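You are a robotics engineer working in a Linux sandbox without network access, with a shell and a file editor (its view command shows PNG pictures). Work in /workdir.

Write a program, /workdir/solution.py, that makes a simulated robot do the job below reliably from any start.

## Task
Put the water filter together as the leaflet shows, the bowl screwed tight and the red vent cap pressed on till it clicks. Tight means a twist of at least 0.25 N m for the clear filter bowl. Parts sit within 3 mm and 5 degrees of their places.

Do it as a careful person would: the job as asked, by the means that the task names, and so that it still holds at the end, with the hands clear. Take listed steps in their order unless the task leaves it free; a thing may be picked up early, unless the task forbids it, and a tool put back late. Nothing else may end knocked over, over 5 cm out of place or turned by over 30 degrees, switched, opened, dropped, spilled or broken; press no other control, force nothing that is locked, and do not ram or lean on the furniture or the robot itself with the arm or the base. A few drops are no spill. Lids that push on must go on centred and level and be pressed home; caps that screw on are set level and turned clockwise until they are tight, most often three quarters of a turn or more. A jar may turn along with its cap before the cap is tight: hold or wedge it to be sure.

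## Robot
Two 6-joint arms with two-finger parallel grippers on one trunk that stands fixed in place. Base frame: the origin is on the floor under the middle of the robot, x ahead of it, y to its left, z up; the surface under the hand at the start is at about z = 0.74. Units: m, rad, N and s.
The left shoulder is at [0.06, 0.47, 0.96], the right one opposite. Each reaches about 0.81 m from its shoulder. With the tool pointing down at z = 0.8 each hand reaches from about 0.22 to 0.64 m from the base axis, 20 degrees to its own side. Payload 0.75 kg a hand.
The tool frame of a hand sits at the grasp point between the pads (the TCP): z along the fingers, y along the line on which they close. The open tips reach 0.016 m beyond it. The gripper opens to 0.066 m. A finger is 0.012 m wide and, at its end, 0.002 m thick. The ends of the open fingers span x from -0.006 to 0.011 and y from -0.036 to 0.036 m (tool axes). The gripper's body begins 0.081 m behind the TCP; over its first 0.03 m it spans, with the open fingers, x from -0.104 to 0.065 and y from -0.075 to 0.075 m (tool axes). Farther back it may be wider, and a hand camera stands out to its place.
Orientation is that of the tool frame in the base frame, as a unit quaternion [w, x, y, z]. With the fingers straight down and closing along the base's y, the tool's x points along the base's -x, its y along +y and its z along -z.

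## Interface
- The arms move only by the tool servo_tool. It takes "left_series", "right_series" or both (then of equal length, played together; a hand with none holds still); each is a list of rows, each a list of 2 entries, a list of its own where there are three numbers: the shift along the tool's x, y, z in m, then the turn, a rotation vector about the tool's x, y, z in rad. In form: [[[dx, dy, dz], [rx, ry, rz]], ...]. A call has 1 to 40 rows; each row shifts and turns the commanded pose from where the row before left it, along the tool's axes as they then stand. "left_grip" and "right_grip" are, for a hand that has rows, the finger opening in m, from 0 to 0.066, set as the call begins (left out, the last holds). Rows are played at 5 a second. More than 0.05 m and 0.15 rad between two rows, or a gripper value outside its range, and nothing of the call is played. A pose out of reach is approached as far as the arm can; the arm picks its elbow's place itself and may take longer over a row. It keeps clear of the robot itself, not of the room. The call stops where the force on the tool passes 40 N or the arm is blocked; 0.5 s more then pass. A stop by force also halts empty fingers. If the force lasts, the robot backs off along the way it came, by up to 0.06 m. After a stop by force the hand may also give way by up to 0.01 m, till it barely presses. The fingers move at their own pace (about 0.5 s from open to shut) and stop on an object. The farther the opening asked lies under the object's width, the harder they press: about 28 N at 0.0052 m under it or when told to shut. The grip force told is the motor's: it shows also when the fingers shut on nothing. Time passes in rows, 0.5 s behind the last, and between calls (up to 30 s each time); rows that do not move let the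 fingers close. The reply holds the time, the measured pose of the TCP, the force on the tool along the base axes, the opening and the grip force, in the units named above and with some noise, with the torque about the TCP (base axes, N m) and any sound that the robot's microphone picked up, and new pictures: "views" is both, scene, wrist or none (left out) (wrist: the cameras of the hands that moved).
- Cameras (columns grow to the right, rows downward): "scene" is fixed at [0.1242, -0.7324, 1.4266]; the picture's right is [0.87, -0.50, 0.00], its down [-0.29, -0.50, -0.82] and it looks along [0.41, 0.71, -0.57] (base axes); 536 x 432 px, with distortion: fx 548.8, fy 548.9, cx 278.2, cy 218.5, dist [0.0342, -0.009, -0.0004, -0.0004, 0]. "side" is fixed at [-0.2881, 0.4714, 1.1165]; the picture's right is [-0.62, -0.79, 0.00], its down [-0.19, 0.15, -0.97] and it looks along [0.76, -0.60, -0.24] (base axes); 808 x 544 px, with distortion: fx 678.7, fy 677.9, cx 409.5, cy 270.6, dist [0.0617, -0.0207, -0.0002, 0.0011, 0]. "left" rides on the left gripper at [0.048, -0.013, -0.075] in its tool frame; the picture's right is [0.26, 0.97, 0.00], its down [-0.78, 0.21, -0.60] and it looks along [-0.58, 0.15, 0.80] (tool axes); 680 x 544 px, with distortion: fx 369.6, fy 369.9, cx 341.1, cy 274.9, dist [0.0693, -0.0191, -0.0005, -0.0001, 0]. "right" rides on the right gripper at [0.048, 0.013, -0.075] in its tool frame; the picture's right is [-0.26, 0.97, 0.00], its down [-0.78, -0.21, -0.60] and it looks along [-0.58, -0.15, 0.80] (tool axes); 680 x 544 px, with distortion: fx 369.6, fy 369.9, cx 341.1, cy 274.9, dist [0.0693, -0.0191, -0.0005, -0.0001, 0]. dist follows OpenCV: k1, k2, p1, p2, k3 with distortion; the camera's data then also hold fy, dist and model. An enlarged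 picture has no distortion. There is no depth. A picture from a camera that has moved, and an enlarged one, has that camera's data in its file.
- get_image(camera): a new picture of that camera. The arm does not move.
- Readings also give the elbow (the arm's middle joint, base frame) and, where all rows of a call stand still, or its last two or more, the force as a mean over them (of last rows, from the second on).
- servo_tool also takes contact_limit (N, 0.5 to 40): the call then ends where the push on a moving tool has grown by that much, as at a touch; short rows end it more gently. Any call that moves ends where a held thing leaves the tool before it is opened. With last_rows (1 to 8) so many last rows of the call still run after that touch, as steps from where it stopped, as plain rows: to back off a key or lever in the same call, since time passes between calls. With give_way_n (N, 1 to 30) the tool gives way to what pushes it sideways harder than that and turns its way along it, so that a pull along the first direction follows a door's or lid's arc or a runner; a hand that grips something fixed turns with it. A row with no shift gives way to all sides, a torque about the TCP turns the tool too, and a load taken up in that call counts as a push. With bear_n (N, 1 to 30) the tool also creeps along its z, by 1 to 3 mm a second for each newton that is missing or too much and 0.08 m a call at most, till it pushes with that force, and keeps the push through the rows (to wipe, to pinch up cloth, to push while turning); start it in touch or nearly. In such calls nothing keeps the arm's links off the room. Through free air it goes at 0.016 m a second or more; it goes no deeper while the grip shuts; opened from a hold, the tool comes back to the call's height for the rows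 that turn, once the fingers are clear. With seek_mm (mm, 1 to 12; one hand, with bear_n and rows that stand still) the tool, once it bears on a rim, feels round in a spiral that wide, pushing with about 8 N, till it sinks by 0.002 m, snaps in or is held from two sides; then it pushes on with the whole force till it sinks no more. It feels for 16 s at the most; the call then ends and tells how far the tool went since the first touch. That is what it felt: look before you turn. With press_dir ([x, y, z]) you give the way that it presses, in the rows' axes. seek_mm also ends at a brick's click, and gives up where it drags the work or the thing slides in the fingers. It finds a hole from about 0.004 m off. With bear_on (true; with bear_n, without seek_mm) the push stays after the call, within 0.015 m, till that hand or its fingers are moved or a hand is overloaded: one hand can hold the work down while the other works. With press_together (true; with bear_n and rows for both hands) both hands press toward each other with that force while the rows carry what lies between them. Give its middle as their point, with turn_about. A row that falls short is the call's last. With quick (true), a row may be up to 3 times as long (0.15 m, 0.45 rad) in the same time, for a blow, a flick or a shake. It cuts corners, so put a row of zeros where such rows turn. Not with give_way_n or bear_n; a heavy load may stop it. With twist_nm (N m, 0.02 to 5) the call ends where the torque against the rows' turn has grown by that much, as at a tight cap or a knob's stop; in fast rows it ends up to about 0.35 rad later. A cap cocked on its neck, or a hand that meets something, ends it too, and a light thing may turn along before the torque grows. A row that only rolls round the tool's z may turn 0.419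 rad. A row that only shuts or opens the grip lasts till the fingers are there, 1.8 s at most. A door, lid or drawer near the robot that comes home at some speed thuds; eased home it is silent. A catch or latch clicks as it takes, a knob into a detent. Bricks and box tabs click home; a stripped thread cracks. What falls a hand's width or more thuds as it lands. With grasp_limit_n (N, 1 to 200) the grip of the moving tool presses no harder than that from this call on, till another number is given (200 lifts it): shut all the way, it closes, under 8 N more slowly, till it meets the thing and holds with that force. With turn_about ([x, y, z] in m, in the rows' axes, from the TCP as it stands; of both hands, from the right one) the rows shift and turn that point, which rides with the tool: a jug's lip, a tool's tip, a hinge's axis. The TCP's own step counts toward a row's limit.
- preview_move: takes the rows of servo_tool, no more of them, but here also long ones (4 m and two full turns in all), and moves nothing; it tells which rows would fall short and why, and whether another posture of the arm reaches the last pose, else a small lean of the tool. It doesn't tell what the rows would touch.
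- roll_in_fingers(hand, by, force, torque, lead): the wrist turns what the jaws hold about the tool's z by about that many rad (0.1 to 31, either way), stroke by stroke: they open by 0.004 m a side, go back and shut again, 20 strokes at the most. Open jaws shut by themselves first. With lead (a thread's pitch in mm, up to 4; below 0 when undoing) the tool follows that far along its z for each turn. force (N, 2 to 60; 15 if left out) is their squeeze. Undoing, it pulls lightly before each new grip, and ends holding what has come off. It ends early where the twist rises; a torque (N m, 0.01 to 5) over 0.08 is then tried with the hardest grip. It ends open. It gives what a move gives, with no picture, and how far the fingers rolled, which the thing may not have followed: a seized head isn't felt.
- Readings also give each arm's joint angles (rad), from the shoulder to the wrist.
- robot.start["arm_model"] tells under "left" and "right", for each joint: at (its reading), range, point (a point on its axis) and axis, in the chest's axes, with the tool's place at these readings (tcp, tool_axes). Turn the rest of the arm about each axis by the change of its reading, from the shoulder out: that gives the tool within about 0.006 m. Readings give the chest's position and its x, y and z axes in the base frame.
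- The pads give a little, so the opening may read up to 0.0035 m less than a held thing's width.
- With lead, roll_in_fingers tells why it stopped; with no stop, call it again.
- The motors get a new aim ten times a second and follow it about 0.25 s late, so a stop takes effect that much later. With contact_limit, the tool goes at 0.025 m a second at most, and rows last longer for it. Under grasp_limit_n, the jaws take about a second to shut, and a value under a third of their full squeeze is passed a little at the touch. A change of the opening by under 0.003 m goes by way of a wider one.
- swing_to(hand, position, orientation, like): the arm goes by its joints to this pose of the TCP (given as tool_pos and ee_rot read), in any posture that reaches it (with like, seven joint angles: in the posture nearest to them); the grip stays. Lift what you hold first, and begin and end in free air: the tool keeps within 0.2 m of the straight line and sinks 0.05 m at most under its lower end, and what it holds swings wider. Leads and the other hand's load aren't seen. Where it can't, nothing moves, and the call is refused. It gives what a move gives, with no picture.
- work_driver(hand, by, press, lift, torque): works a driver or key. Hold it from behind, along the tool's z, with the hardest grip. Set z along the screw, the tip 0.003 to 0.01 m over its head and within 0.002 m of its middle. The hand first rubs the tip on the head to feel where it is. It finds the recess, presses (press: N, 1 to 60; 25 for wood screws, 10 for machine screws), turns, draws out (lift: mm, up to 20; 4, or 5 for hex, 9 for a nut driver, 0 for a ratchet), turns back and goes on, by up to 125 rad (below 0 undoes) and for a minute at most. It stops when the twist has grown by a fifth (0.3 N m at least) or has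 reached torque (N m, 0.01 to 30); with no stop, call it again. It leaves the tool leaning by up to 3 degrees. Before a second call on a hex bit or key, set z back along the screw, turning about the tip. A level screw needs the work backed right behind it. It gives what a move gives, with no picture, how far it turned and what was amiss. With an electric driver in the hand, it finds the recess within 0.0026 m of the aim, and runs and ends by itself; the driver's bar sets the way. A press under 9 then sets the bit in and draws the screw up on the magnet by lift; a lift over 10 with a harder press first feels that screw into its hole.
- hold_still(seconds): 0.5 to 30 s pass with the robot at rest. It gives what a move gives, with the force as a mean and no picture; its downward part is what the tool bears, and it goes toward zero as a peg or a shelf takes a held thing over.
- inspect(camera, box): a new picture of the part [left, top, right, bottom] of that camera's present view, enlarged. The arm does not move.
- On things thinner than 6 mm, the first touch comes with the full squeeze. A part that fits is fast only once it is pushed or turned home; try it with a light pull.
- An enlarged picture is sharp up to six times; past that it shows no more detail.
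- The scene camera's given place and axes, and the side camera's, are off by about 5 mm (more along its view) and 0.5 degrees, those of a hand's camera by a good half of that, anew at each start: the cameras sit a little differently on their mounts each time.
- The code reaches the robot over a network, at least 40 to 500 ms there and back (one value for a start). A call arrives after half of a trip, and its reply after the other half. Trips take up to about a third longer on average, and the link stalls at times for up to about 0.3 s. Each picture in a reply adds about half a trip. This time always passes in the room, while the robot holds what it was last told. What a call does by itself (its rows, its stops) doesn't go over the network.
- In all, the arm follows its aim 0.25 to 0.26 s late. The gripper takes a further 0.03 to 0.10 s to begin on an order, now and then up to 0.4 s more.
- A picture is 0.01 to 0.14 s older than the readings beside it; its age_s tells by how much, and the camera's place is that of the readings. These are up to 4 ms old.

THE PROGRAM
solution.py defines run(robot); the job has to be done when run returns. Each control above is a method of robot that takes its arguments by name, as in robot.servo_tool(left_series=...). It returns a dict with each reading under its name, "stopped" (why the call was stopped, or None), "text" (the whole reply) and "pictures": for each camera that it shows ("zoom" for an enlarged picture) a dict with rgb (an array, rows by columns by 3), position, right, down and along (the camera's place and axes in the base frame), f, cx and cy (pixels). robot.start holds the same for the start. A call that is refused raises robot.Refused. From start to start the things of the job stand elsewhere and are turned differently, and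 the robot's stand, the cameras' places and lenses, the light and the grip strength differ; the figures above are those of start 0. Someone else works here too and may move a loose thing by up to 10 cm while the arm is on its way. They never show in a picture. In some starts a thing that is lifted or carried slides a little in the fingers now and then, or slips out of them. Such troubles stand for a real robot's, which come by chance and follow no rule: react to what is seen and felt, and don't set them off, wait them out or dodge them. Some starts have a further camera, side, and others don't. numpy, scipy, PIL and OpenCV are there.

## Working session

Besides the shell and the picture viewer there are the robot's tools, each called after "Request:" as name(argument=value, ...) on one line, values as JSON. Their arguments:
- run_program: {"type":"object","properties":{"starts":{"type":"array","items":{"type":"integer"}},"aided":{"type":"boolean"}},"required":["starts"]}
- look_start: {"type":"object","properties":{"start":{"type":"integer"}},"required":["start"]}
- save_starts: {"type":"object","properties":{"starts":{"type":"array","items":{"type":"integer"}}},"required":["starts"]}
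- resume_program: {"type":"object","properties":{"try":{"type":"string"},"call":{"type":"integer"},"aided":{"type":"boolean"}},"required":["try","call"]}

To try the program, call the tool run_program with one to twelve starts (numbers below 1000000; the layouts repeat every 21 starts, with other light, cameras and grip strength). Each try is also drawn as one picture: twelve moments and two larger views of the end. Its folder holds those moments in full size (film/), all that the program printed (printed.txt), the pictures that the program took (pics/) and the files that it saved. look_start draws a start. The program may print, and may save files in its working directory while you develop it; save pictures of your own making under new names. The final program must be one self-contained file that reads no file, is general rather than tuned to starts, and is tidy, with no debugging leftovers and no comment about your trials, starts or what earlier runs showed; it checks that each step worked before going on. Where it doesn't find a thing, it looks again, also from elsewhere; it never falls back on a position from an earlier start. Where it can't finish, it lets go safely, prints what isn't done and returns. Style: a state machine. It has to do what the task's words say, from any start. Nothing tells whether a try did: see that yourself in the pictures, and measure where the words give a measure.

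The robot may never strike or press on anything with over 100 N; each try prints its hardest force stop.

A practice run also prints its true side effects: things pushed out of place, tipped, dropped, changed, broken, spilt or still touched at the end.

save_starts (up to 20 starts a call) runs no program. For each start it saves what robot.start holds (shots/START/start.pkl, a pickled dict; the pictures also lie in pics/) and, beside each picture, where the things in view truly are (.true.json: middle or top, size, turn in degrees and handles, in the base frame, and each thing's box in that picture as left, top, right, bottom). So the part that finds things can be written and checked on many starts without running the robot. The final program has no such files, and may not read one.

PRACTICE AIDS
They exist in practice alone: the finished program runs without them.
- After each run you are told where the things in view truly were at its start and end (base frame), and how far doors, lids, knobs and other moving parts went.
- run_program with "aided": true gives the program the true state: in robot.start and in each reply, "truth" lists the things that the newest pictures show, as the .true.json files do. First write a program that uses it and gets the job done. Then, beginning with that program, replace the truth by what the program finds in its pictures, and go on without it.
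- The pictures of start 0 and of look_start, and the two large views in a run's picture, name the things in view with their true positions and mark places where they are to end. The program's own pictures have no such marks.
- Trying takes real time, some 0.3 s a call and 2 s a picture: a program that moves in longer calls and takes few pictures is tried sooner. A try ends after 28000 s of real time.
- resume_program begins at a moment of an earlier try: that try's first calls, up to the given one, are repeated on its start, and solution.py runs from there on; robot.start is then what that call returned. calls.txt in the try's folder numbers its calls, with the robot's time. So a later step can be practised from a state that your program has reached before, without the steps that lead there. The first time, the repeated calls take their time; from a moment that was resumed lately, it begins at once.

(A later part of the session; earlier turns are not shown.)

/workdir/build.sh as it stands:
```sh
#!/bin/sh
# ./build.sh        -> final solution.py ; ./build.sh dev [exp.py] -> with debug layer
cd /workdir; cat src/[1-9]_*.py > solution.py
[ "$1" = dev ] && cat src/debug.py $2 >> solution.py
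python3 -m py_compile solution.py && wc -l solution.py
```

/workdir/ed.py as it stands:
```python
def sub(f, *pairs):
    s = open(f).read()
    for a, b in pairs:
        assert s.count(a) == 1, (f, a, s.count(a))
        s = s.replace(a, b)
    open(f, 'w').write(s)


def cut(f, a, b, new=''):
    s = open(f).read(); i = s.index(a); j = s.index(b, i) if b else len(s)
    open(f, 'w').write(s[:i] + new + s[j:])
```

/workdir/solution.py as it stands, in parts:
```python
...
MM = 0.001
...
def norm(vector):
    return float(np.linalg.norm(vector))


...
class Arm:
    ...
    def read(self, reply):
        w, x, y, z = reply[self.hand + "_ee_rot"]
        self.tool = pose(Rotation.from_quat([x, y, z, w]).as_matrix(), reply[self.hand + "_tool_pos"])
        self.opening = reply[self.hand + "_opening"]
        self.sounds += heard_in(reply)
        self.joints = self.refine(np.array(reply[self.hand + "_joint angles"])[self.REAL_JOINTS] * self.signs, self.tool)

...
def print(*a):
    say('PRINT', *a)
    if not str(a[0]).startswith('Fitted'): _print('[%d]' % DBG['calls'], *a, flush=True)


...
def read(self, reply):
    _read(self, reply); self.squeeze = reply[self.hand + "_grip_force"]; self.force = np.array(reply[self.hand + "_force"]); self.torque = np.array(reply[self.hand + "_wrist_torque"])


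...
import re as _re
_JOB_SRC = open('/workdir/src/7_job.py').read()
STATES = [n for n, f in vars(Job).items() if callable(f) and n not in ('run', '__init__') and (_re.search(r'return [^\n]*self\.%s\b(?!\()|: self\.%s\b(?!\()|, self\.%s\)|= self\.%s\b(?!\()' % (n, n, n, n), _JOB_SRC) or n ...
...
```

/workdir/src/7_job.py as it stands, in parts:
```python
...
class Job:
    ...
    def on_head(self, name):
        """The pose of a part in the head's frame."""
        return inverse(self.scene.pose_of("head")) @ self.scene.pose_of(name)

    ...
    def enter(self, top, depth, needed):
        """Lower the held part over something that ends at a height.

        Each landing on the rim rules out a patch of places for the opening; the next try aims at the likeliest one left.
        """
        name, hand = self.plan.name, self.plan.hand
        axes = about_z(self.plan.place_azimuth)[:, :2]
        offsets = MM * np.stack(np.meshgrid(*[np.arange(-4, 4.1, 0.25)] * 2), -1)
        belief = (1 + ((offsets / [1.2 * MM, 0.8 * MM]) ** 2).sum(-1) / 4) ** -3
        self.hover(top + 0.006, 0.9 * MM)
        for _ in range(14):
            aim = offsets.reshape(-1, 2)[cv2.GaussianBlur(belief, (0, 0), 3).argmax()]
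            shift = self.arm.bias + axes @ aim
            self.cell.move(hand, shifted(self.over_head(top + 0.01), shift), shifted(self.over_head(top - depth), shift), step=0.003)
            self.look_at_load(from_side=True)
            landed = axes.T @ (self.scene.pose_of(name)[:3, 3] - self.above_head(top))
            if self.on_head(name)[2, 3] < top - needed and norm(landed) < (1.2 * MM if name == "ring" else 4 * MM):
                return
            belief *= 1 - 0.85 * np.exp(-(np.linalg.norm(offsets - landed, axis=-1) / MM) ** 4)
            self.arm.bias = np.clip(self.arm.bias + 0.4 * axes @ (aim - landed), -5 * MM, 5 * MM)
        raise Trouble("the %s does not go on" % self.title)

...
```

```bash
cd /workdir && cat src/debug.py | head -120; cat v.sh; cat lay.py; cat t28.py
```

```text
# ================================================================ DEV LAYER
import pickle, time
np.set_printoptions(precision=4, suppress=True, linewidth=200)
DBG = dict(n=0, robot=None, calls=0, clock=0, truth={}, draw=True, log=[])
TKEY = dict(ring='black', yellow='yellow', green='green', bowl='clear', cap='red')


_print = print


def say(*a):
    with open('log.txt', 'a') as f: _print('[%3d %5.1f]' % (DBG['calls'], DBG['clock']), *a, file=f)


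def print(*a):
    say('PRINT', *a)
    if not str(a[0]).startswith('Fitted'): _print('[%d]' % DBG['calls'], *a, flush=True)


class Spy:
    def __init__(self, robot):
        self._r = robot; self.start = robot.start; self.Refused = robot.Refused; self._note(robot.start)

    def _note(self, reply):
        DBG['clock'] = reply.get('clock', DBG['clock'])
        for t in reply.get('truth') or []:
            if isinstance(t, dict): DBG['truth'][t['name'].split()[0]] = dict(t, call=DBG['calls'])

    def __getattr__(self, name):
        f = getattr(self._r, name)
        def call(**kw):
            r = f(**kw); DBG['calls'] += 1; self._note(r); DBG['last'] = r
            extra = [l for l in r['text'].split('\n') if not l.startswith(('clock', 'left_', 'right_', 'chest', 'truth', 'left joints allow', 'right joints allow', 'stops so far'))]
            if name not in ('get_image', 'inspect') and (r['stopped'] or any(extra)): say('   !!', name, [l[:110] for l in extra])
            return r
        return call


_read = Arm.read


def read(self, reply):
    _read(self, reply); self.squeeze = reply[self.hand + "_grip_force"]; self.force = np.array(reply[self.hand + "_force"]); self.torque = np.array(reply[self.hand + "_wrist_torque"])


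Arm.read = read
_recognise = Scene.recognise


def recognise(self, views, name, *a):
    DBG['quiet'] = True; t = time.process_time()
    try: ok = _recognise(self, views, name, *a)
    finally: DBG['quiet'] = False
    say('   recognise', name, ok, 'cpu %.1f' % (time.process_time() - t))
    for v in views if ok else []: self.copy().observe(v, name)
    return ok


Scene.recognise = recognise
_measure, _accept, _observe = Scene.measure, Scene.accept, Scene.observe


def dbg_draw(scene, view, name, pieces, before, ok, text):
    im = view.rgb.astype(np.uint8)[:, :, ::-1].copy()
    pieces = pieces or (BOWL_ON_HEAD if (name, scene.parent(name)) == ('bowl', 'head') else SHAPES[name].pieces)
    others, masks = ([], []) if name in HANDS else (scene.surroundings(view, name), scene.finger_masks(view))
    pts = []
    for frame, col in ((before, (0, 160, 255)), (scene.relative(view, name, scene.state), (0, 255, 0) if ok else (0, 0, 255))):
        for o in trace(view, pieces, frame, others, masks):
            for p in o.pixels[::2]: cv2.circle(im, (int(p[0] * 8), int(p[1] * 8)), 6, col, -1, cv2.LINE_AA, 3); pts.append(p)
    if not pts: return
    if view.camera in HANDS: im = im[::-1, ::-1].copy()
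    cv2.putText(im, text, (4, 16), 0, .5, (255, 255, 255), 3); cv2.putText(im, text, (4, 16), 0, .5, (0, 0, 0), 1)
    DBG['n'] += 1
    cv2.imwrite('d%03d_%03d_%s_%s.jpg' % (DBG['calls'], DBG['n'], view.camera, name), im, [1, 85])


def observe(self, view, name, *a, **kw):
    before = self.relative(view, name, self.state); got = []
    def spy(s, *b, **k):
        r = _measure(s, *b, **k); got.append(r); return r
    Scene.measure = spy
    try: ok = _observe(self, view, name, *a, **kw)
    finally: Scene.measure = _measure
    if got and got[0] and not DBG.get('quiet'):
        f = got[0][0]
        text = '%s %s%s %s sup %.2f n %d sur %.1f d(mm) %s rot %.1f' % (name, view.camera, '*' if not view.dist.any() else '', 'ok' if ok else 'NO', f.support, f.count, f.surprise, np.round(f.change[3:] / MM, 1), norm(f.change[:2]) / DEG)
        say('     obs', text)
        if DBG['draw']: dbg_draw(self, view, name, kw.get('pieces') or (a[0] if len(a) > 0 else None), before, ok, text)
    return ok


Scene.observe = observe


def report(cell, name):
    P = cell.scene.pose_of(name); c = apply(P, np.array([0, 0, SHAPES[name].height / 2])); t = DBG['truth'].get(TKEY.get(name))
    s = '%s est %s tilt %.1f' % (name, np.round(c / MM, 1), tilt_of(P) / DEG)
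    if 'head' in cell.scene.anchors and name != 'head': s += ' foot-head %s' % np.round((P[:3, 3] - cell.scene.pose_of('head')[:3, 3]) / MM, 1)
    if t: s += ' | true(%d) %s tilt %s yaw %s' % (t['call'], np.round(np.array(t['centre']) / MM), t['tilt'], t['yaw'])
    say('  >>', s)


_move = Cell.move


def move(self, hand, *goals, **kw):
    r = _move(self, hand, *goals, **kw); goal = goals[-1]; T = self.scene.pose_of(hand); arm = self.arms[hand]
    say('   mv', hand, 'to', np.round(goal[:3, 3] / MM), 'err', np.round((T[:3, 3] - goal[:3, 3]) / MM, 1), 'deg', np.round(turn_vector(T[:3, :3] @ goal[:3, :3].T) / DEG, 1),
        'b', np.round(arm.bias / MM, 1), 'F', np.round(arm.force).astype(int), 'M', np.round(arm.torque, 2), 'op %.1f/%.0f' % (arm.opening / MM, arm.squeeze))
    return r


Cell.move = move
_travel = Cell.travel


def travel(self, hand, goal, *a, **kw):
#!/bin/sh
# ./v.sh RUN [from to] : brief log, or the full one between two calls
f=$(ls -d /workdir/runs/$1* | tail -1)/log.txt
if [ -n "$2" ]; then awk -v a=$2 -v b=$3 '{ if (match($0,/^\[ *[0-9]+/)) n=substr($0,2,RLENGTH-1)+0; if (n>=a && n<=b) print }' $f | cut -c1-190
else grep -E "STATE (approach|fit|screw|search|set_down|recover|give|review)|TROUBLE|!!|push|prove_tight M|Not done|Traceback|Error" $f | cut -c1-170; fi
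from dev import *
KEY=dict(ring='black',yellow='yellow',green='green',bowl='clear',cap='red')
HEADS=[(.52,-.05),(.52,-.05),(.52,-.05),(.52,-.05),(.57,0),(.52,-.05),(.57,-.1),(.52,-.05),(.52,0),(.57,.05),(.52,0),(.52,.05),(.52,.05),(.52,.15),(.52,-.05),(.52,-.05),(.52,.05),(.52,-.05),(.475,-.262),(.52,.05),(.52,.05)]
LEAF=[(.766,-.115,-81),(.758,-.082,-95),(.722,-.088,-85),(.795,-.078,-97),(.813,.101,-75),(.737,-.159,-98),(.797,.01,-96),(.768,.087,-71),(.784,-.012,-91),(.816,.017,-92),(.777,-.008,-95),(.69,-.06,-98),(.783,-.015,-99),(.765,.094,-90),(.676,-.13,-98),(.763,-.022,-85),(.751,.003,-100),(.749,-.088,-111),(.671,-.428,-149),(.792,.031,-101),(.703,.138,-91)]
exec(''.join(open(f).read() for f in sorted(glob.glob('src/[1-5]_*.py'))))
class R: pass
def true_scene(s):
    r=R(); r.start=start(s); arms={h:Arm(r,h,[]) for h in HANDS}; sc=Scene(arms); T=truth(s); k=s%21
    sc.put('head',pose(turn(UP*(-45*DEG if k==18 else 0)),[*HEADS[k],TABLE_Z]),ON_TABLE)
    Rl=turn(UP*(LEAF[k][2]+90)*DEG); sc.put('leaflet',pose(Rl,np.array([*LEAF[k][:2],TABLE_Z])-Rl@[.0965,0,0]),ON_TABLE)
    for n in PARTS: sc.put(n,pose(None,[*T[KEY[n]]['centre'][:2],TABLE_Z]),ON_TABLE)
    return sc
from dev import *
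import sys,time,os,re
exec(''.join(open(f).read() for f in sorted(glob.glob('src/[1-7]_*.py'))))
def load(path):
    d=pickle.load(open(path,'rb')); arms={}
    for h in HANDS: a=arms[h]=Arm.__new__(Arm); vars(a).update(d['arms'][h])
    sc=Scene(arms); vars(sc).update(d['scene']); return sc,d
if __name__=='__main__':
  for k in ('054','248'):
    sc,d=load('runs/053_start4003/keep_%s_choose.pkl'%k); name='cap'; frame=sc.pose_of(name)
    print(k,'lengths',sc.arms['left'].lengths)
    for op in (0.04,0.026):
        res=[]
        for hand in HANDS:
            room=Room(sc,hand,op,[name],other_arm=False)
            for lean in range(-30,81,5):
                for az in range(-180,180,5):
                    tool=holding(name,frame,az*DEG,lean*DEG,1)
                    s=strain(room.arm,tool)
                    if s<np.inf:
                        c=[room.clearance(tool),min(room.clearance(backed(tool,x)) for x in (.015,.035,.06)),min(room.clearance(backed(tool,x,True)) for x in (.015,.03,.045))]
                        res.append((round(min(c[0],c[2])*1e3,1),hand,lean,az,round(s,1),np.round(np.array(c)*1e3,1)))
        res.sort(key=lambda r:-r[0]); print(op,len(res)); [print('  ',r) for r in res[:8]]
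```

```bash
cd /workdir && cat > tmp/p.py <<'EOF'
from ed import *
sub('src/7_job.py',
('''            if self.on_head(name)[2, 3] < top - needed and norm(landed) < (1.2 * MM if name == "ring" else 4 * MM):
                return
            belief *= 1 - 0.85 * np.exp(-(np.linalg.norm(offsets - landed, axis=-1) / MM) ** 4)
''','''            sunk = top - self.on_head(name)[2, 3]
            if sunk < needed:
                belief *= 1 - 0.85 * np.exp(-(np.linalg.norm(offsets - landed, axis=-1) / MM) ** 4)
            elif norm(landed) < MM * (4.0 if name != "ring" else 1.2 if sunk > 1.6 * MM else 0.7):
                return
'''),
('''        Each landing on the rim rules out a patch of places for the opening; the next try aims at the likeliest one left.
''','''        Each landing on the rim rules out a patch of places for the opening; the next try aims at the likeliest one left.
        A ring that has barely begun to go on must be well centred, or it would cock when it is let go.
'''))
EOF
PYTHONPATH=. python3 tmp/p.py && ./build.sh && python3 -c "import ast;ast.parse(open('solution.py').read())" && python3 -m pyflakes solution.py; wc solution.py; python3 -c "print([(s,s%21) for s in range(400000,400030)])"
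```

```text
2278 solution.py
  2278  12860 108623 solution.py
[(400000, 13), (400001, 14), (400002, 15), (400003, 16), (400004, 17), (400005, 18), (400006, 19), (400007, 20), (400008, 0), (400009, 1), (400010, 2), (400011, 3), (400012, 4), (400013, 5), (400014, 6), (400015, 7), (400016, 8), (400017, 9), (400018, 10), (400019, 11), (400020, 12), (400021, 13), (400022, 14), (400023, 15), (400024, 16), (400025, 17), (400026, 18), (400027, 19), (400028, 20), (400029, 0)]
python3.13: No module named pyflakes
```

Request:
run_program(starts=[400011,400012,400013,400014,400015,400016,400017,400018,400019,400020,400021,400022])

```text
start 400011: the program ran to its end; ended at 605 s after 260 calls; force stops 0; side effects: none; picture: runs/055_start400011/film.png
truly, at the start (base frame, m): black seal ring middle [0.495, -0.262, 0.744], turned -175.0 degrees; yellow softener cartridge middle [0.342, 0.0, 0.764], turned 80.0 degrees; green carbon cartridge middle [0.459, 0.038, 0.756], turned -147.0 degrees; clear filter bowl middle [0.558, -0.144, 0.799], turned 142.0 degrees; red vent cap middle [0.565, 0.143, 0.748], turned 162.0 degrees
truly, at the end (base frame, m): black seal ring middle [0.52, -0.05, 0.774], turned -173.0 degrees; yellow softener cartridge middle [0.52, -0.05, 0.817], turned 41.0 degrees; green carbon cartridge middle [0.521, -0.05, 0.857], turned -171.0 degrees; clear filter bowl middle [0.52, -0.05, 0.838], turned 135.0 degrees; red vent cap middle [0.52, -0.05, 0.896], turned 132.0 degrees
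Fitted: black seal ring.
Fitted: yellow softener cartridge.
Fitted: green carbon cartridge.
Fitted: clear filter bowl.
Setback: the red vent cap is not where it was.
Fitted: red vent cap.
The filter is put together.

start 400012: the program ran to its end; ended at 632 s after 278 calls; force stops 1, the hardest at 40 N; side effects: none; picture: runs/055_start400012/film.png
truly, at the start (base frame, m): black seal ring middle [0.496, -0.176, 0.744], turned 107.0 degrees; yellow softener cartridge middle [0.396, 0.061, 0.764], turned 160.0 degrees; green carbon cartridge middle [0.373, 0.256, 0.756], turned 98.0 degrees; clear filter bowl middle [0.48, -0.282, 0.799], turned -53.0 degrees; red vent cap middle [0.451, 0.329, 0.748], turned 8.0 degrees
truly, at the end (base frame, m): black seal ring middle [0.57, 0.0, 0.774], turned 125.0 degrees; yellow softener cartridge middle [0.571, 0.0, 0.817], turned 168.0 degrees; green carbon cartridge middle [0.57, 0.0, 0.857], turned 90.0 degrees; clear filter bowl middle [0.57, 0.0, 0.838], turned -29.0 degrees; red vent cap middle [0.57, 0.0, 0.896], turned -15.0 degrees
Fitted: black seal ring.
Fitted: yellow softener cartridge.
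Fitted: green carbon cartridge.
Fitted: clear filter bowl.
Fitted: red vent cap.
The filter is put together.

start 400013: the program ran to its end; ended at 654 s after 327 calls; force stops 0; side effects: none; picture: runs/055_start400013/film.png
truly, at the start (base frame, m): black seal ring middle [0.409, 0.059, 0.744], turned -46.0 degrees; yellow softener cartridge middle [0.425, -0.219, 0.764], turned -5.0 degrees; green carbon cartridge middle [0.624, 0.151, 0.756], turned 133.0 degrees; clear filter bowl middle [0.505, -0.314, 0.799], turned 102.0 degrees; red vent cap middle [0.464, 0.242, 0.748], turned -8.0 degrees
truly, at the end (base frame, m): black seal ring middle [0.521, -0.051, 0.774], turned -48.0 degrees; yellow softener cartridge middle [0.52, -0.05, 0.817], turned 9.0 degrees; green carbon cartridge middle [0.52, -0.051, 0.857], turned 144.0 degrees; clear filter bowl middle [0.52, -0.05, 0.838], turned 94.0 degrees; red vent cap middle [0.52, -0.05, 0.896], turned -20.0 degrees
Setback: the black seal ring does not go on.
Fitted: black seal ring.
Setback: the yellow softener cartridge is not where it was.
Fitted: yellow softener cartridge.
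Fitted: green carbon cartridge.
Fitted: clear filter bowl.
Fitted: red vent cap.
The filter is put together.

start 400014: the program ran to its end; ended at 571 s after 264 calls; force stops 0; side effects: none; picture: runs/055_start400014/film.png
truly, at the start (base frame, m): black seal ring middle [0.471, 0.038, 0.744], turned 12.0 degrees; yellow softener cartridge middle [0.483, -0.198, 0.764], turned -36.0 degrees; green carbon cartridge middle [0.61, -0.226, 0.756], turned -45.0 degrees; clear filter bowl middle [0.553, -0.32, 0.799], turned -118.0 degrees; red vent cap middle [0.51, 0.248, 0.748], turned 70.0 degrees
truly, at the end (base frame, m): black seal ring middle [0.57, -0.1, 0.774], turned -4.0 degrees; yellow softener cartridge middle [0.57, -0.099, 0.817], turned -56.0 degrees; green carbon cartridge middle [0.571, -0.099, 0.857], turned 35.0 degrees; clear filter bowl middle [0.57, -0.1, 0.838], turned -83.0 degrees; red vent cap middle [0.57, -0.1, 0.896], turned 27.0 degrees
Fitted: black seal ring.
Fitted: yellow softener cartridge.
Fitted: green carbon cartridge.
Fitted: clear filter bowl.
Fitted: red vent cap.
The filter is put together.

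start 400015: the program ran to its end; ended at 640 s after 284 calls; force stops 0; side effects: none; picture: runs/055_start400015/film.png
truly, at the start (base frame, m): black seal ring middle [0.45, 0.196, 0.744], turned -108.0 degrees; yellow softener cartridge middle [0.365, -0.127, 0.764], turned -146.0 degrees; green carbon cartridge middle [0.526, 0.313, 0.756], turned -63.0 degrees; clear filter bowl middle [0.435, -0.005, 0.799], turned 127.0 degrees; red vent cap middle [0.487, 0.076, 0.748], turned 128.0 degrees
truly, at the end (base frame, m): black seal ring middle [0.52, -0.049, 0.774], turned -142.0 degrees; yellow softener cartridge middle [0.52, -0.05, 0.817], turned -99.0 degrees; green carbon cartridge middle [0.52, -0.05, 0.857], turned -85.0 degrees; clear filter bowl middle [0.52, -0.05, 0.838], turned 102.0 degrees; red vent cap middle [0.52, -0.05, 0.896], turned 108.0 degrees
Setback: the black seal ring is not seen in its place.
Fitted: black seal ring.
Fitted: yellow softener cartridge.
Fitted: green carbon cartridge.
Fitted: clear filter bowl.
Fitted: red vent cap.
The filter is put together.

start 400016: the program ran to its end; ended at 870 s after 417 calls; force stops 0; side effects: none; picture: runs/055_start400016/film.png
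truly, at the start (base frame, m): black seal ring middle [0.425, 0.198, 0.744], turned 140.0 degrees; yellow softener cartridge middle [0.447, -0.06, 0.764], turned -61.0 degrees; green carbon cartridge middle [0.362, -0.015, 0.756], turned 44.0 degrees; clear filter bowl middle [0.341, -0.217, 0.799], turned -121.0 degrees; red vent cap middle [0.555, 0.153, 0.748], turned 141.0 degrees
truly, at the end (base frame, m): black seal ring middle [0.52, 0.0, 0.774], turned 148.0 degrees; yellow softener cartridge middle [0.52, 0.001, 0.817], turned -39.0 degrees; green carbon cartridge middle [0.521, 0.0, 0.857], turned 79.0 degrees; clear filter bowl middle [0.52, 0.0, 0.838], turned 106.0 degrees; red vent cap middle [0.52, 0.0, 0.896], turned 128.0 degrees
Fitted: black seal ring.
Fitted: yellow softener cartridge.
Fitted: green carbon cartridge.
Setback: the right hand was stopped on its way (stopped in row 9 (right hand): the held thing left the tool; the commanded pose is now the measured one).
Setback: the clear filter bowl has slipped out of the fingers.
Setback: the clear filter bowl is not seen where it was taken.
Setback: the clear filter bowl has slid in the fingers.
Fitted: clear filter bowl.
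Fitted: red vent cap.
The filter is put together.

start 400017: the program ran to its end; ended at 568 s after 263 calls; force stops 0; side effects: none; picture: runs/055_start400017/film.png
truly, at the start (base frame, m): black seal ring middle [0.466, 0.269, 0.744], turned 147.0 degrees; yellow softener cartridge middle [0.463, -0.109, 0.764], turned -14.0 degrees; green carbon cartridge middle [0.489, 0.136, 0.756], turned -143.0 degrees; clear filter bowl middle [0.557, -0.158, 0.799], turned 166.0 degrees; red vent cap middle [0.639, 0.316, 0.748], turned 33.0 degrees
truly, at the end (base frame, m): black seal ring middle [0.57, 0.05, 0.774], turned 115.0 degrees; yellow softener cartridge middle [0.571, 0.05, 0.817], turned 3.0 degrees; green carbon cartridge middle [0.57, 0.05, 0.857], turned -142.0 degrees; clear filter bowl middle [0.57, 0.05, 0.838], turned -166.0 degrees; red vent cap middle [0.57, 0.05, 0.896], turned -6.0 degrees
Fitted: black seal ring.
Fitted: yellow softener cartridge.
Setback: the green carbon cartridge is not where it was.
Fitted: green carbon cartridge.
Fitted: clear filter bowl.
Fitted: red vent cap.
The filter is put together.

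start 400018: the program ran to its end; ended at 699 s after 287 calls; force stops 0; side effects: none; picture: runs/055_start400018/film.png
truly, at the start (base frame, m): black seal ring middle [0.593, -0.135, 0.744], turned -144.0 degrees; yellow softener cartridge middle [0.553, 0.186, 0.764], turned 119.0 degrees; green carbon cartridge middle [0.421, 0.171, 0.756], turned -65.0 degrees; clear filter bowl middle [0.449, 0.039, 0.799], turned -170.0 degrees; red vent cap middle [0.485, 0.162, 0.748], turned 124.0 degrees
truly, at the end (base frame, m): black seal ring middle [0.52, 0.0, 0.774], turned -140.0 degrees; yellow softener cartridge middle [0.52, 0.001, 0.817], turned 126.0 degrees; green carbon cartridge middle [0.521, 0.0, 0.857], turned -70.0 degrees; clear filter bowl middle [0.52, 0.0, 0.838], turned 169.0 degrees; red vent cap middle [0.52, 0.0, 0.896], turned 137.0 degrees
Fitted: black seal ring.
Fitted: yellow softener cartridge.
Fitted: green carbon cartridge.
Fitted: clear filter bowl.
Fitted: red vent cap.
The filter is put together.

start 400019: the program ran to its end; ended at 901 s after 339 calls; force stops 0; side effects: none; picture: runs/055_start400019/film.png
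truly, at the start (base frame, m): black seal ring middle [0.432, 0.185, 0.744], turned -42.0 degrees; yellow softener cartridge middle [0.324, -0.122, 0.764], turned -82.0 degrees; green carbon cartridge middle [0.467, -0.082, 0.756], turned 147.0 degrees; clear filter bowl middle [0.377, -0.019, 0.799], turned -121.0 degrees; red vent cap middle [0.523, 0.257, 0.748], turned 164.0 degrees; leaflet middle [0.686, -0.049, 0.873], turned -97.0 degrees
truly, at the end (base frame, m): black seal ring middle [0.521, 0.05, 0.774], turned -68.0 degrees; yellow softener cartridge middle [0.52, 0.05, 0.817], turned -95.0 degrees; green carbon cartridge middle [0.521, 0.05, 0.857], turned 128.0 degrees; clear filter bowl middle [0.52, 0.05, 0.838], turned 178.0 degrees; red vent cap middle [0.52, 0.05, 0.896], turned 139.0 degrees
Fitted: black seal ring.
Fitted: yellow softener cartridge.
Fitted: green carbon cartridge.
Setback: the clear filter bowl has slid in the fingers.
Setback: the clear filter bowl has slid in the fingers.
Fitted: clear filter bowl.
Fitted: red vent cap.
The filter is put together.

start 400020: the program ran to its end; ended at 582 s after 247 calls; force stops 0; side effects: none; picture: runs/055_start400020/film.png
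truly, at the start (base frame, m): black seal ring middle [0.33, 0.097, 0.744], turned 31.0 degrees; yellow softener cartridge middle [0.38, -0.209, 0.764], turned 37.0 degrees; green carbon cartridge middle [0.582, 0.198, 0.756], turned -140.0 degrees; clear filter bowl middle [0.517, -0.172, 0.799], turned 58.0 degrees; red vent cap middle [0.418, -0.014, 0.748], turned 61.0 degrees
truly, at the end (base frame, m): black seal ring middle [0.52, 0.051, 0.774], turned 25.0 degrees; yellow softener cartridge middle [0.52, 0.051, 0.817], turned 47.0 degrees; green carbon cartridge middle [0.52, 0.05, 0.857], turned -154.0 degrees; clear filter bowl middle [0.52, 0.05, 0.838], turned 90.0 degrees; red vent cap middle [0.52, 0.05, 0.896], turned 72.0 degrees
Fitted: black seal ring.
Fitted: yellow softener cartridge.
Fitted: green carbon cartridge.
Fitted: clear filter bowl.
Fitted: red vent cap.
The filter is put together.

start 400021: the program ran to its end; ended at 667 s after 298 calls; force stops 0; side effects: none; picture: runs/055_start400021/film.png
truly, at the start (base frame, m): black seal ring middle [0.422, 0.238, 0.744], turned 117.0 degrees; yellow softener cartridge middle [0.451, 0.022, 0.764], turned 160.0 degrees; green carbon cartridge middle [0.551, 0.324, 0.756], turned -21.0 degrees; clear filter bowl middle [0.582, -0.17, 0.799], turned -67.0 degrees; red vent cap middle [0.614, 0.096, 0.748], turned -173.0 degrees
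truly, at the end (base frame, m): black seal ring middle [0.52, 0.15, 0.774], turned 138.0 degrees; yellow softener cartridge middle [0.52, 0.149, 0.817], turned 174.0 degrees; green carbon cartridge middle [0.521, 0.15, 0.857], turned -62.0 degrees; clear filter bowl middle [0.52, 0.15, 0.838], turned -14.0 degrees; red vent cap middle [0.52, 0.15, 0.896], turned 164.0 degrees
Setback: the black seal ring is not where it was.
Fitted: black seal ring.
Fitted: yellow softener cartridge.
Fitted: green carbon cartridge.
Fitted: clear filter bowl.
Fitted: red vent cap.
The filter is put together.

start 400022: the program ran to its end; ended at 560 s after 261 calls; force stops 0; side effects: none; picture: runs/055_start400022/film.png
truly, at the start (base frame, m): black seal ring middle [0.358, -0.038, 0.744], turned 62.0 degrees; yellow softener cartridge middle [0.469, 0.088, 0.764], turned 117.0 degrees; green carbon cartridge middle [0.681, 0.184, 0.756], turned 126.0 degrees; clear filter bowl middle [0.402, -0.265, 0.799], turned 39.0 degrees; red vent cap middle [0.47, 0.287, 0.748], turned -17.0 degrees; leaflet middle [0.671, -0.114, 0.873], turned -97.0 degrees
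truly, at the end (base frame, m): black seal ring middle [0.52, -0.049, 0.774], turned 107.0 degrees; yellow softener cartridge middle [0.521, -0.05, 0.817], turned 106.0 degrees; green carbon cartridge middle [0.521, -0.05, 0.857], turned 87.0 degrees; clear filter bowl middle [0.52, -0.05, 0.838], turned 22.0 degrees; red vent cap middle [0.52, -0.05, 0.896], turned -41.0 degrees; leaflet middle [0.671, -0.114, 0.873], turned -97.0 degrees
Fitted: black seal ring.
Fitted: yellow softener cartridge.
Fitted: green carbon cartridge.
Fitted: clear filter bowl.
Fitted: red vent cap.
The filter is put together.
```

View /workdir/runs/055_start400016/film.png

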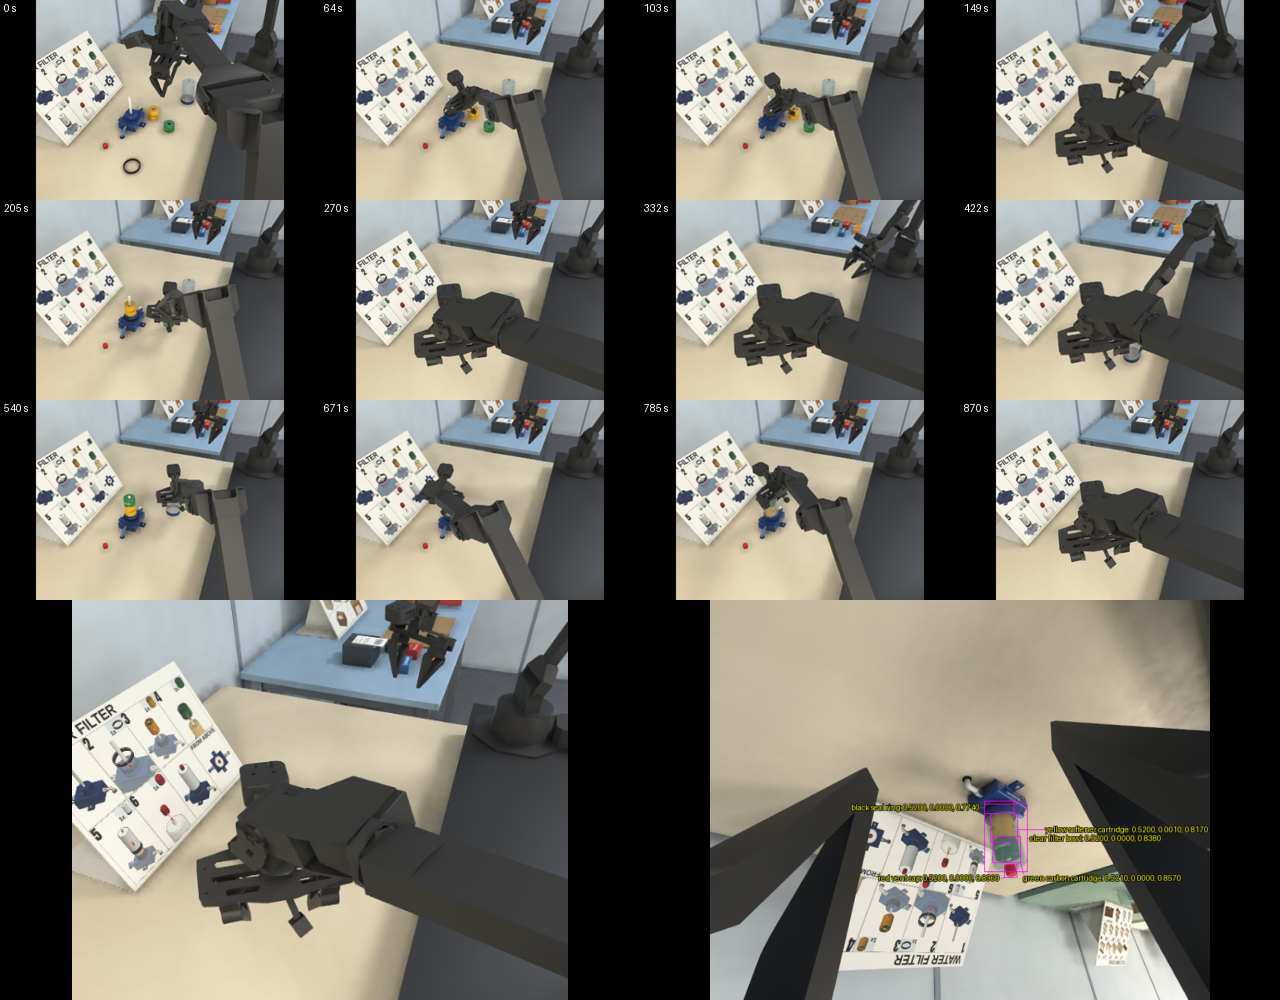

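```bash
cd /workdir && mkdir -p bak/055 && cp src/*.py solution.py bak/055/; ls runs/055_start400013; sed -n 1,140p runs/055_start400013/calls.txt | cut -c1-150 | head -130; cat runs/055_start400016/printed.txt
```

```text
calls.txt
film
film.png
pics
printed.txt
solution.py
1 1.3 s swing_to
2 3.8 s servo_tool
3 4.6 s swing_to
4 7.4 s servo_tool
5 8.1 s servo_tool
6 9.0 s servo_tool
7 32.0 s servo_tool
8 35.4 s servo_tool
9 36.2 s servo_tool
10 39.1 s servo_tool
11 40.0 s servo_tool
12 42.8 s servo_tool
13 45.1 s servo_tool
14 46.3 s servo_tool
15 48.0 s servo_tool
16 48.8 s servo_tool
17 52.4 s servo_tool
18 53.2 s servo_tool
19 55.9 s servo_tool
20 56.7 s servo_tool
21 57.0 s inspect
22 60.7 s servo_tool
23 61.5 s servo_tool
24 61.9 s inspect
25 64.9 s servo_tool
26 67.7 s servo_tool
27 70.4 s servo_tool
28 71.2 s servo_tool
29 71.5 s inspect
30 74.8 s servo_tool
31 75.6 s servo_tool
32 75.9 s inspect
33 79.3 s servo_tool
34 80.1 s servo_tool
35 80.4 s inspect
36 83.8 s servo_tool
37 84.5 s servo_tool
38 84.8 s inspect
39 88.2 s servo_tool
40 89.0 s servo_tool
41 89.4 s inspect
42 92.9 s servo_tool
43 93.7 s servo_tool
44 94.0 s inspect
45 97.5 s servo_tool
46 98.3 s servo_tool
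47 98.6 s inspect
48 101.8 s servo_tool
49 102.5 s servo_tool
50 102.9 s inspect
51 106.0 s servo_tool
52 106.8 s servo_tool
53 107.2 s inspect
54 110.4 s servo_tool
55 111.2 s servo_tool
56 111.6 s inspect
57 114.8 s servo_tool
58 115.6 s servo_tool
59 116.0 s inspect
60 119.3 s servo_tool
61 120.1 s servo_tool
62 120.4 s inspect
63 123.7 s servo_tool
64 124.5 s servo_tool
65 124.9 s inspect
66 128.3 s servo_tool
67 129.1 s servo_tool
68 129.7 s inspect
69 134.8 s servo_tool
70 141.2 s servo_tool
71 142.0 s servo_tool
72 145.1 s servo_tool
73 147.7 s servo_tool
74 149.6 s servo_tool
75 151.0 s servo_tool
76 151.9 s servo_tool
77 154.3 s servo_tool
78 155.1 s servo_tool
79 155.4 s get_image
80 156.2 s servo_tool
81 157.0 s servo_tool
82 157.1 s get_image
83 163.7 s servo_tool
84 164.5 s servo_tool
85 167.4 s servo_tool
86 168.1 s servo_tool
87 170.9 s servo_tool
88 172.1 s servo_tool
89 173.8 s servo_tool
90 174.6 s servo_tool
91 179.3 s servo_tool
92 180.1 s servo_tool
93 182.7 s servo_tool
94 183.4 s servo_tool
95 183.8 s inspect
96 187.4 s servo_tool
97 189.9 s servo_tool
98 190.7 s servo_tool
99 191.1 s inspect
100 193.7 s servo_tool
101 196.5 s servo_tool
102 197.3 s servo_tool
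103 197.6 s inspect
104 201.1 s servo_tool
105 201.9 s servo_tool
106 202.1 s inspect
107 205.5 s servo_tool
108 206.3 s servo_tool
109 206.7 s inspect
110 210.2 s servo_tool
111 210.9 s servo_tool
112 211.3 s inspect
113 212.9 s servo_tool
114 213.9 s servo_tool
115 216.0 s servo_tool
116 216.8 s servo_tool
117 217.0 s inspect
118 217.5 s get_image
119 218.3 s servo_tool
120 219.2 s servo_tool
121 219.3 s get_image
122 224.9 s servo_tool
123 226.1 s servo_tool
124 230.1 s servo_tool
125 230.8 s servo_tool
126 232.7 s servo_tool
127 234.5 s servo_tool
128 238.7 s servo_tool
129 238.8 s get_image
130 239.5 s servo_tool
Fitted: black seal ring.
Fitted: yellow softener cartridge.
Fitted: green carbon cartridge.
Setback: the right hand was stopped on its way (stopped in row 9 (right hand): the held thing left the tool; the commanded pose is now the measured one).
Setback: the clear filter bowl has slipped out of the fingers.
Setback: the clear filter bowl is not seen where it was taken.
Setback: the clear filter bowl has slid in the fingers.
Fitted: clear filter bowl.
Fitted: red vent cap.
The filter is put together.
```

```bash
cd /workdir && ./build.sh dev && head -c 600 solution.py
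```

```text
2486 solution.py
"""Assemble the water filter: seal ring, yellow and green cartridge, bowl, vent cap.

Outlines of the parts are fitted to the pictures. Every fit refines one joint estimate of where
the parts are and of how far the arms and cameras lie from their readings. A state machine picks
each part with a leaning hand, aligns it over the filter head, fits it and checks the result.
"""
import copy
from contextlib import suppress
from dataclasses import dataclass, replace
from functools import lru_cache
from itertools import combinations, product

import cv2
import numpy as np
from scipy.ndimage import max
```

Request:
run_program(starts=[400013,400015,400016,400019], aided=true)

```text
start 400013: the program ran to its end; ended at 529 s after 247 calls; force stops 0; side effects: none; picture: runs/056_start400013/film.png
truly, at the start (base frame, m): black seal ring middle [0.409, 0.059, 0.744], turned -46.0 degrees; yellow softener cartridge middle [0.425, -0.219, 0.764], turned -5.0 degrees; green carbon cartridge middle [0.624, 0.151, 0.756], turned 133.0 degrees; clear filter bowl middle [0.505, -0.314, 0.799], turned 102.0 degrees; red vent cap middle [0.464, 0.242, 0.748], turned -8.0 degrees
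truly, at the end (base frame, m): black seal ring middle [0.519, -0.051, 0.774], turned -45.0 degrees; yellow softener cartridge middle [0.52, -0.049, 0.817], turned 32.0 degrees; green carbon cartridge middle [0.52, -0.05, 0.857], turned 137.0 degrees; clear filter bowl middle [0.52, -0.05, 0.838], turned 95.0 degrees; red vent cap middle [0.52, -0.05, 0.896], turned -27.0 degrees
[247] The filter is put together.

start 400015: the program ran to its end; ended at 650 s after 282 calls; force stops 0; side effects: none; picture: runs/056_start400015/film.png
truly, at the start (base frame, m): black seal ring middle [0.45, 0.196, 0.744], turned -108.0 degrees; yellow softener cartridge middle [0.365, -0.127, 0.764], turned -146.0 degrees; green carbon cartridge middle [0.526, 0.313, 0.756], turned -63.0 degrees; clear filter bowl middle [0.435, -0.005, 0.799], turned 127.0 degrees; red vent cap middle [0.487, 0.076, 0.748], turned 128.0 degrees
truly, at the end (base frame, m): black seal ring middle [0.52, -0.05, 0.774], turned -141.0 degrees; yellow softener cartridge middle [0.52, -0.049, 0.817], turned -99.0 degrees; green carbon cartridge middle [0.52, -0.05, 0.857], turned -86.0 degrees; clear filter bowl middle [0.52, -0.05, 0.838], turned 109.0 degrees; red vent cap middle [0.52, -0.05, 0.896], turned 134.0 degrees
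[12] Setback: the black seal ring is not where it was.
[282] The filter is put together.

start 400016: the program ran to its end; ended at 306 s after 178 calls; force stops 0; side effects: none; picture: runs/056_start400016/film.png
truly, at the start (base frame, m): black seal ring middle [0.425, 0.198, 0.744], turned 140.0 degrees; yellow softener cartridge middle [0.447, -0.06, 0.764], turned -61.0 degrees; green carbon cartridge middle [0.362, -0.015, 0.756], turned 44.0 degrees; clear filter bowl middle [0.341, -0.217, 0.799], turned -121.0 degrees; red vent cap middle [0.555, 0.153, 0.748], turned 141.0 degrees
truly, at the end (base frame, m): black seal ring middle [0.52, 0.0, 0.774], turned 147.0 degrees; yellow softener cartridge middle [0.442, -0.017, 0.762], turned 7.0 degrees; green carbon cartridge middle [0.362, -0.015, 0.756], turned 44.0 degrees; clear filter bowl middle [0.341, -0.217, 0.799], turned -121.0 degrees; red vent cap middle [0.555, 0.153, 0.748], turned 141.0 degrees
[9] Setback: the black seal ring is not where it was.
[74] Setback: the right hand was stopped on its way (stopped in row 9 (right hand): the held thing left the tool; the commanded pose is now the measured one).
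[90] Setback: no hand can get at the yellow softener cartridge where it has come to rest.
[98] Setback: no hand can get at the yellow softener cartridge where it has come to rest.
[106] Setback: no hand can get at the yellow softener cartridge where it has come to rest.
[114] Setback: no hand can get at the yellow softener cartridge where it has come to rest.
[122] Setback: no hand can get at the yellow softener cartridge where it has come to rest.
[130] Setback: no hand can get at the yellow softener cartridge where it has come to rest.
[138] Setback: no hand can get at the yellow softener cartridge where it has come to rest.
[146] Setback: no hand can get at the yellow softener cartridge where it has come to rest.
[154] Setback: no hand can get at the yellow softener cartridge where it has come to rest.
[162] Setback: no hand can get at the yellow softener cartridge where it has come to rest.
[170] Setback: no hand can get at the yellow softener cartridge where it has come to rest.
[178] Setback: no hand can get at the yellow softener cartridge where it has come to rest.
[178] Not done: yellow softener cartridge, green carbon cartridge, clear filter bowl, red vent cap.

start 400019: the program ran to its end; ended at 675 s after 250 calls; force stops 0; side effects: none; picture: runs/056_start400019/film.png
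truly, at the start (base frame, m): black seal ring middle [0.432, 0.185, 0.744], turned -42.0 degrees; yellow softener cartridge middle [0.324, -0.122, 0.764], turned -82.0 degrees; green carbon cartridge middle [0.467, -0.082, 0.756], turned 147.0 degrees; clear filter bowl middle [0.377, -0.019, 0.799], turned -121.0 degrees; red vent cap middle [0.523, 0.257, 0.748], turned 164.0 degrees; leaflet middle [0.686, -0.049, 0.873], turned -97.0 degrees
truly, at the end (base frame, m): black seal ring middle [0.52, 0.05, 0.774], turned -67.0 degrees; yellow softener cartridge middle [0.52, 0.05, 0.817], turned -91.0 degrees; green carbon cartridge middle [0.521, 0.051, 0.857], turned 126.0 degrees; clear filter bowl middle [0.52, 0.05, 0.838], turned -145.0 degrees; red vent cap middle [0.52, 0.05, 0.896], turned 124.0 degrees
[250] The filter is put together.
```

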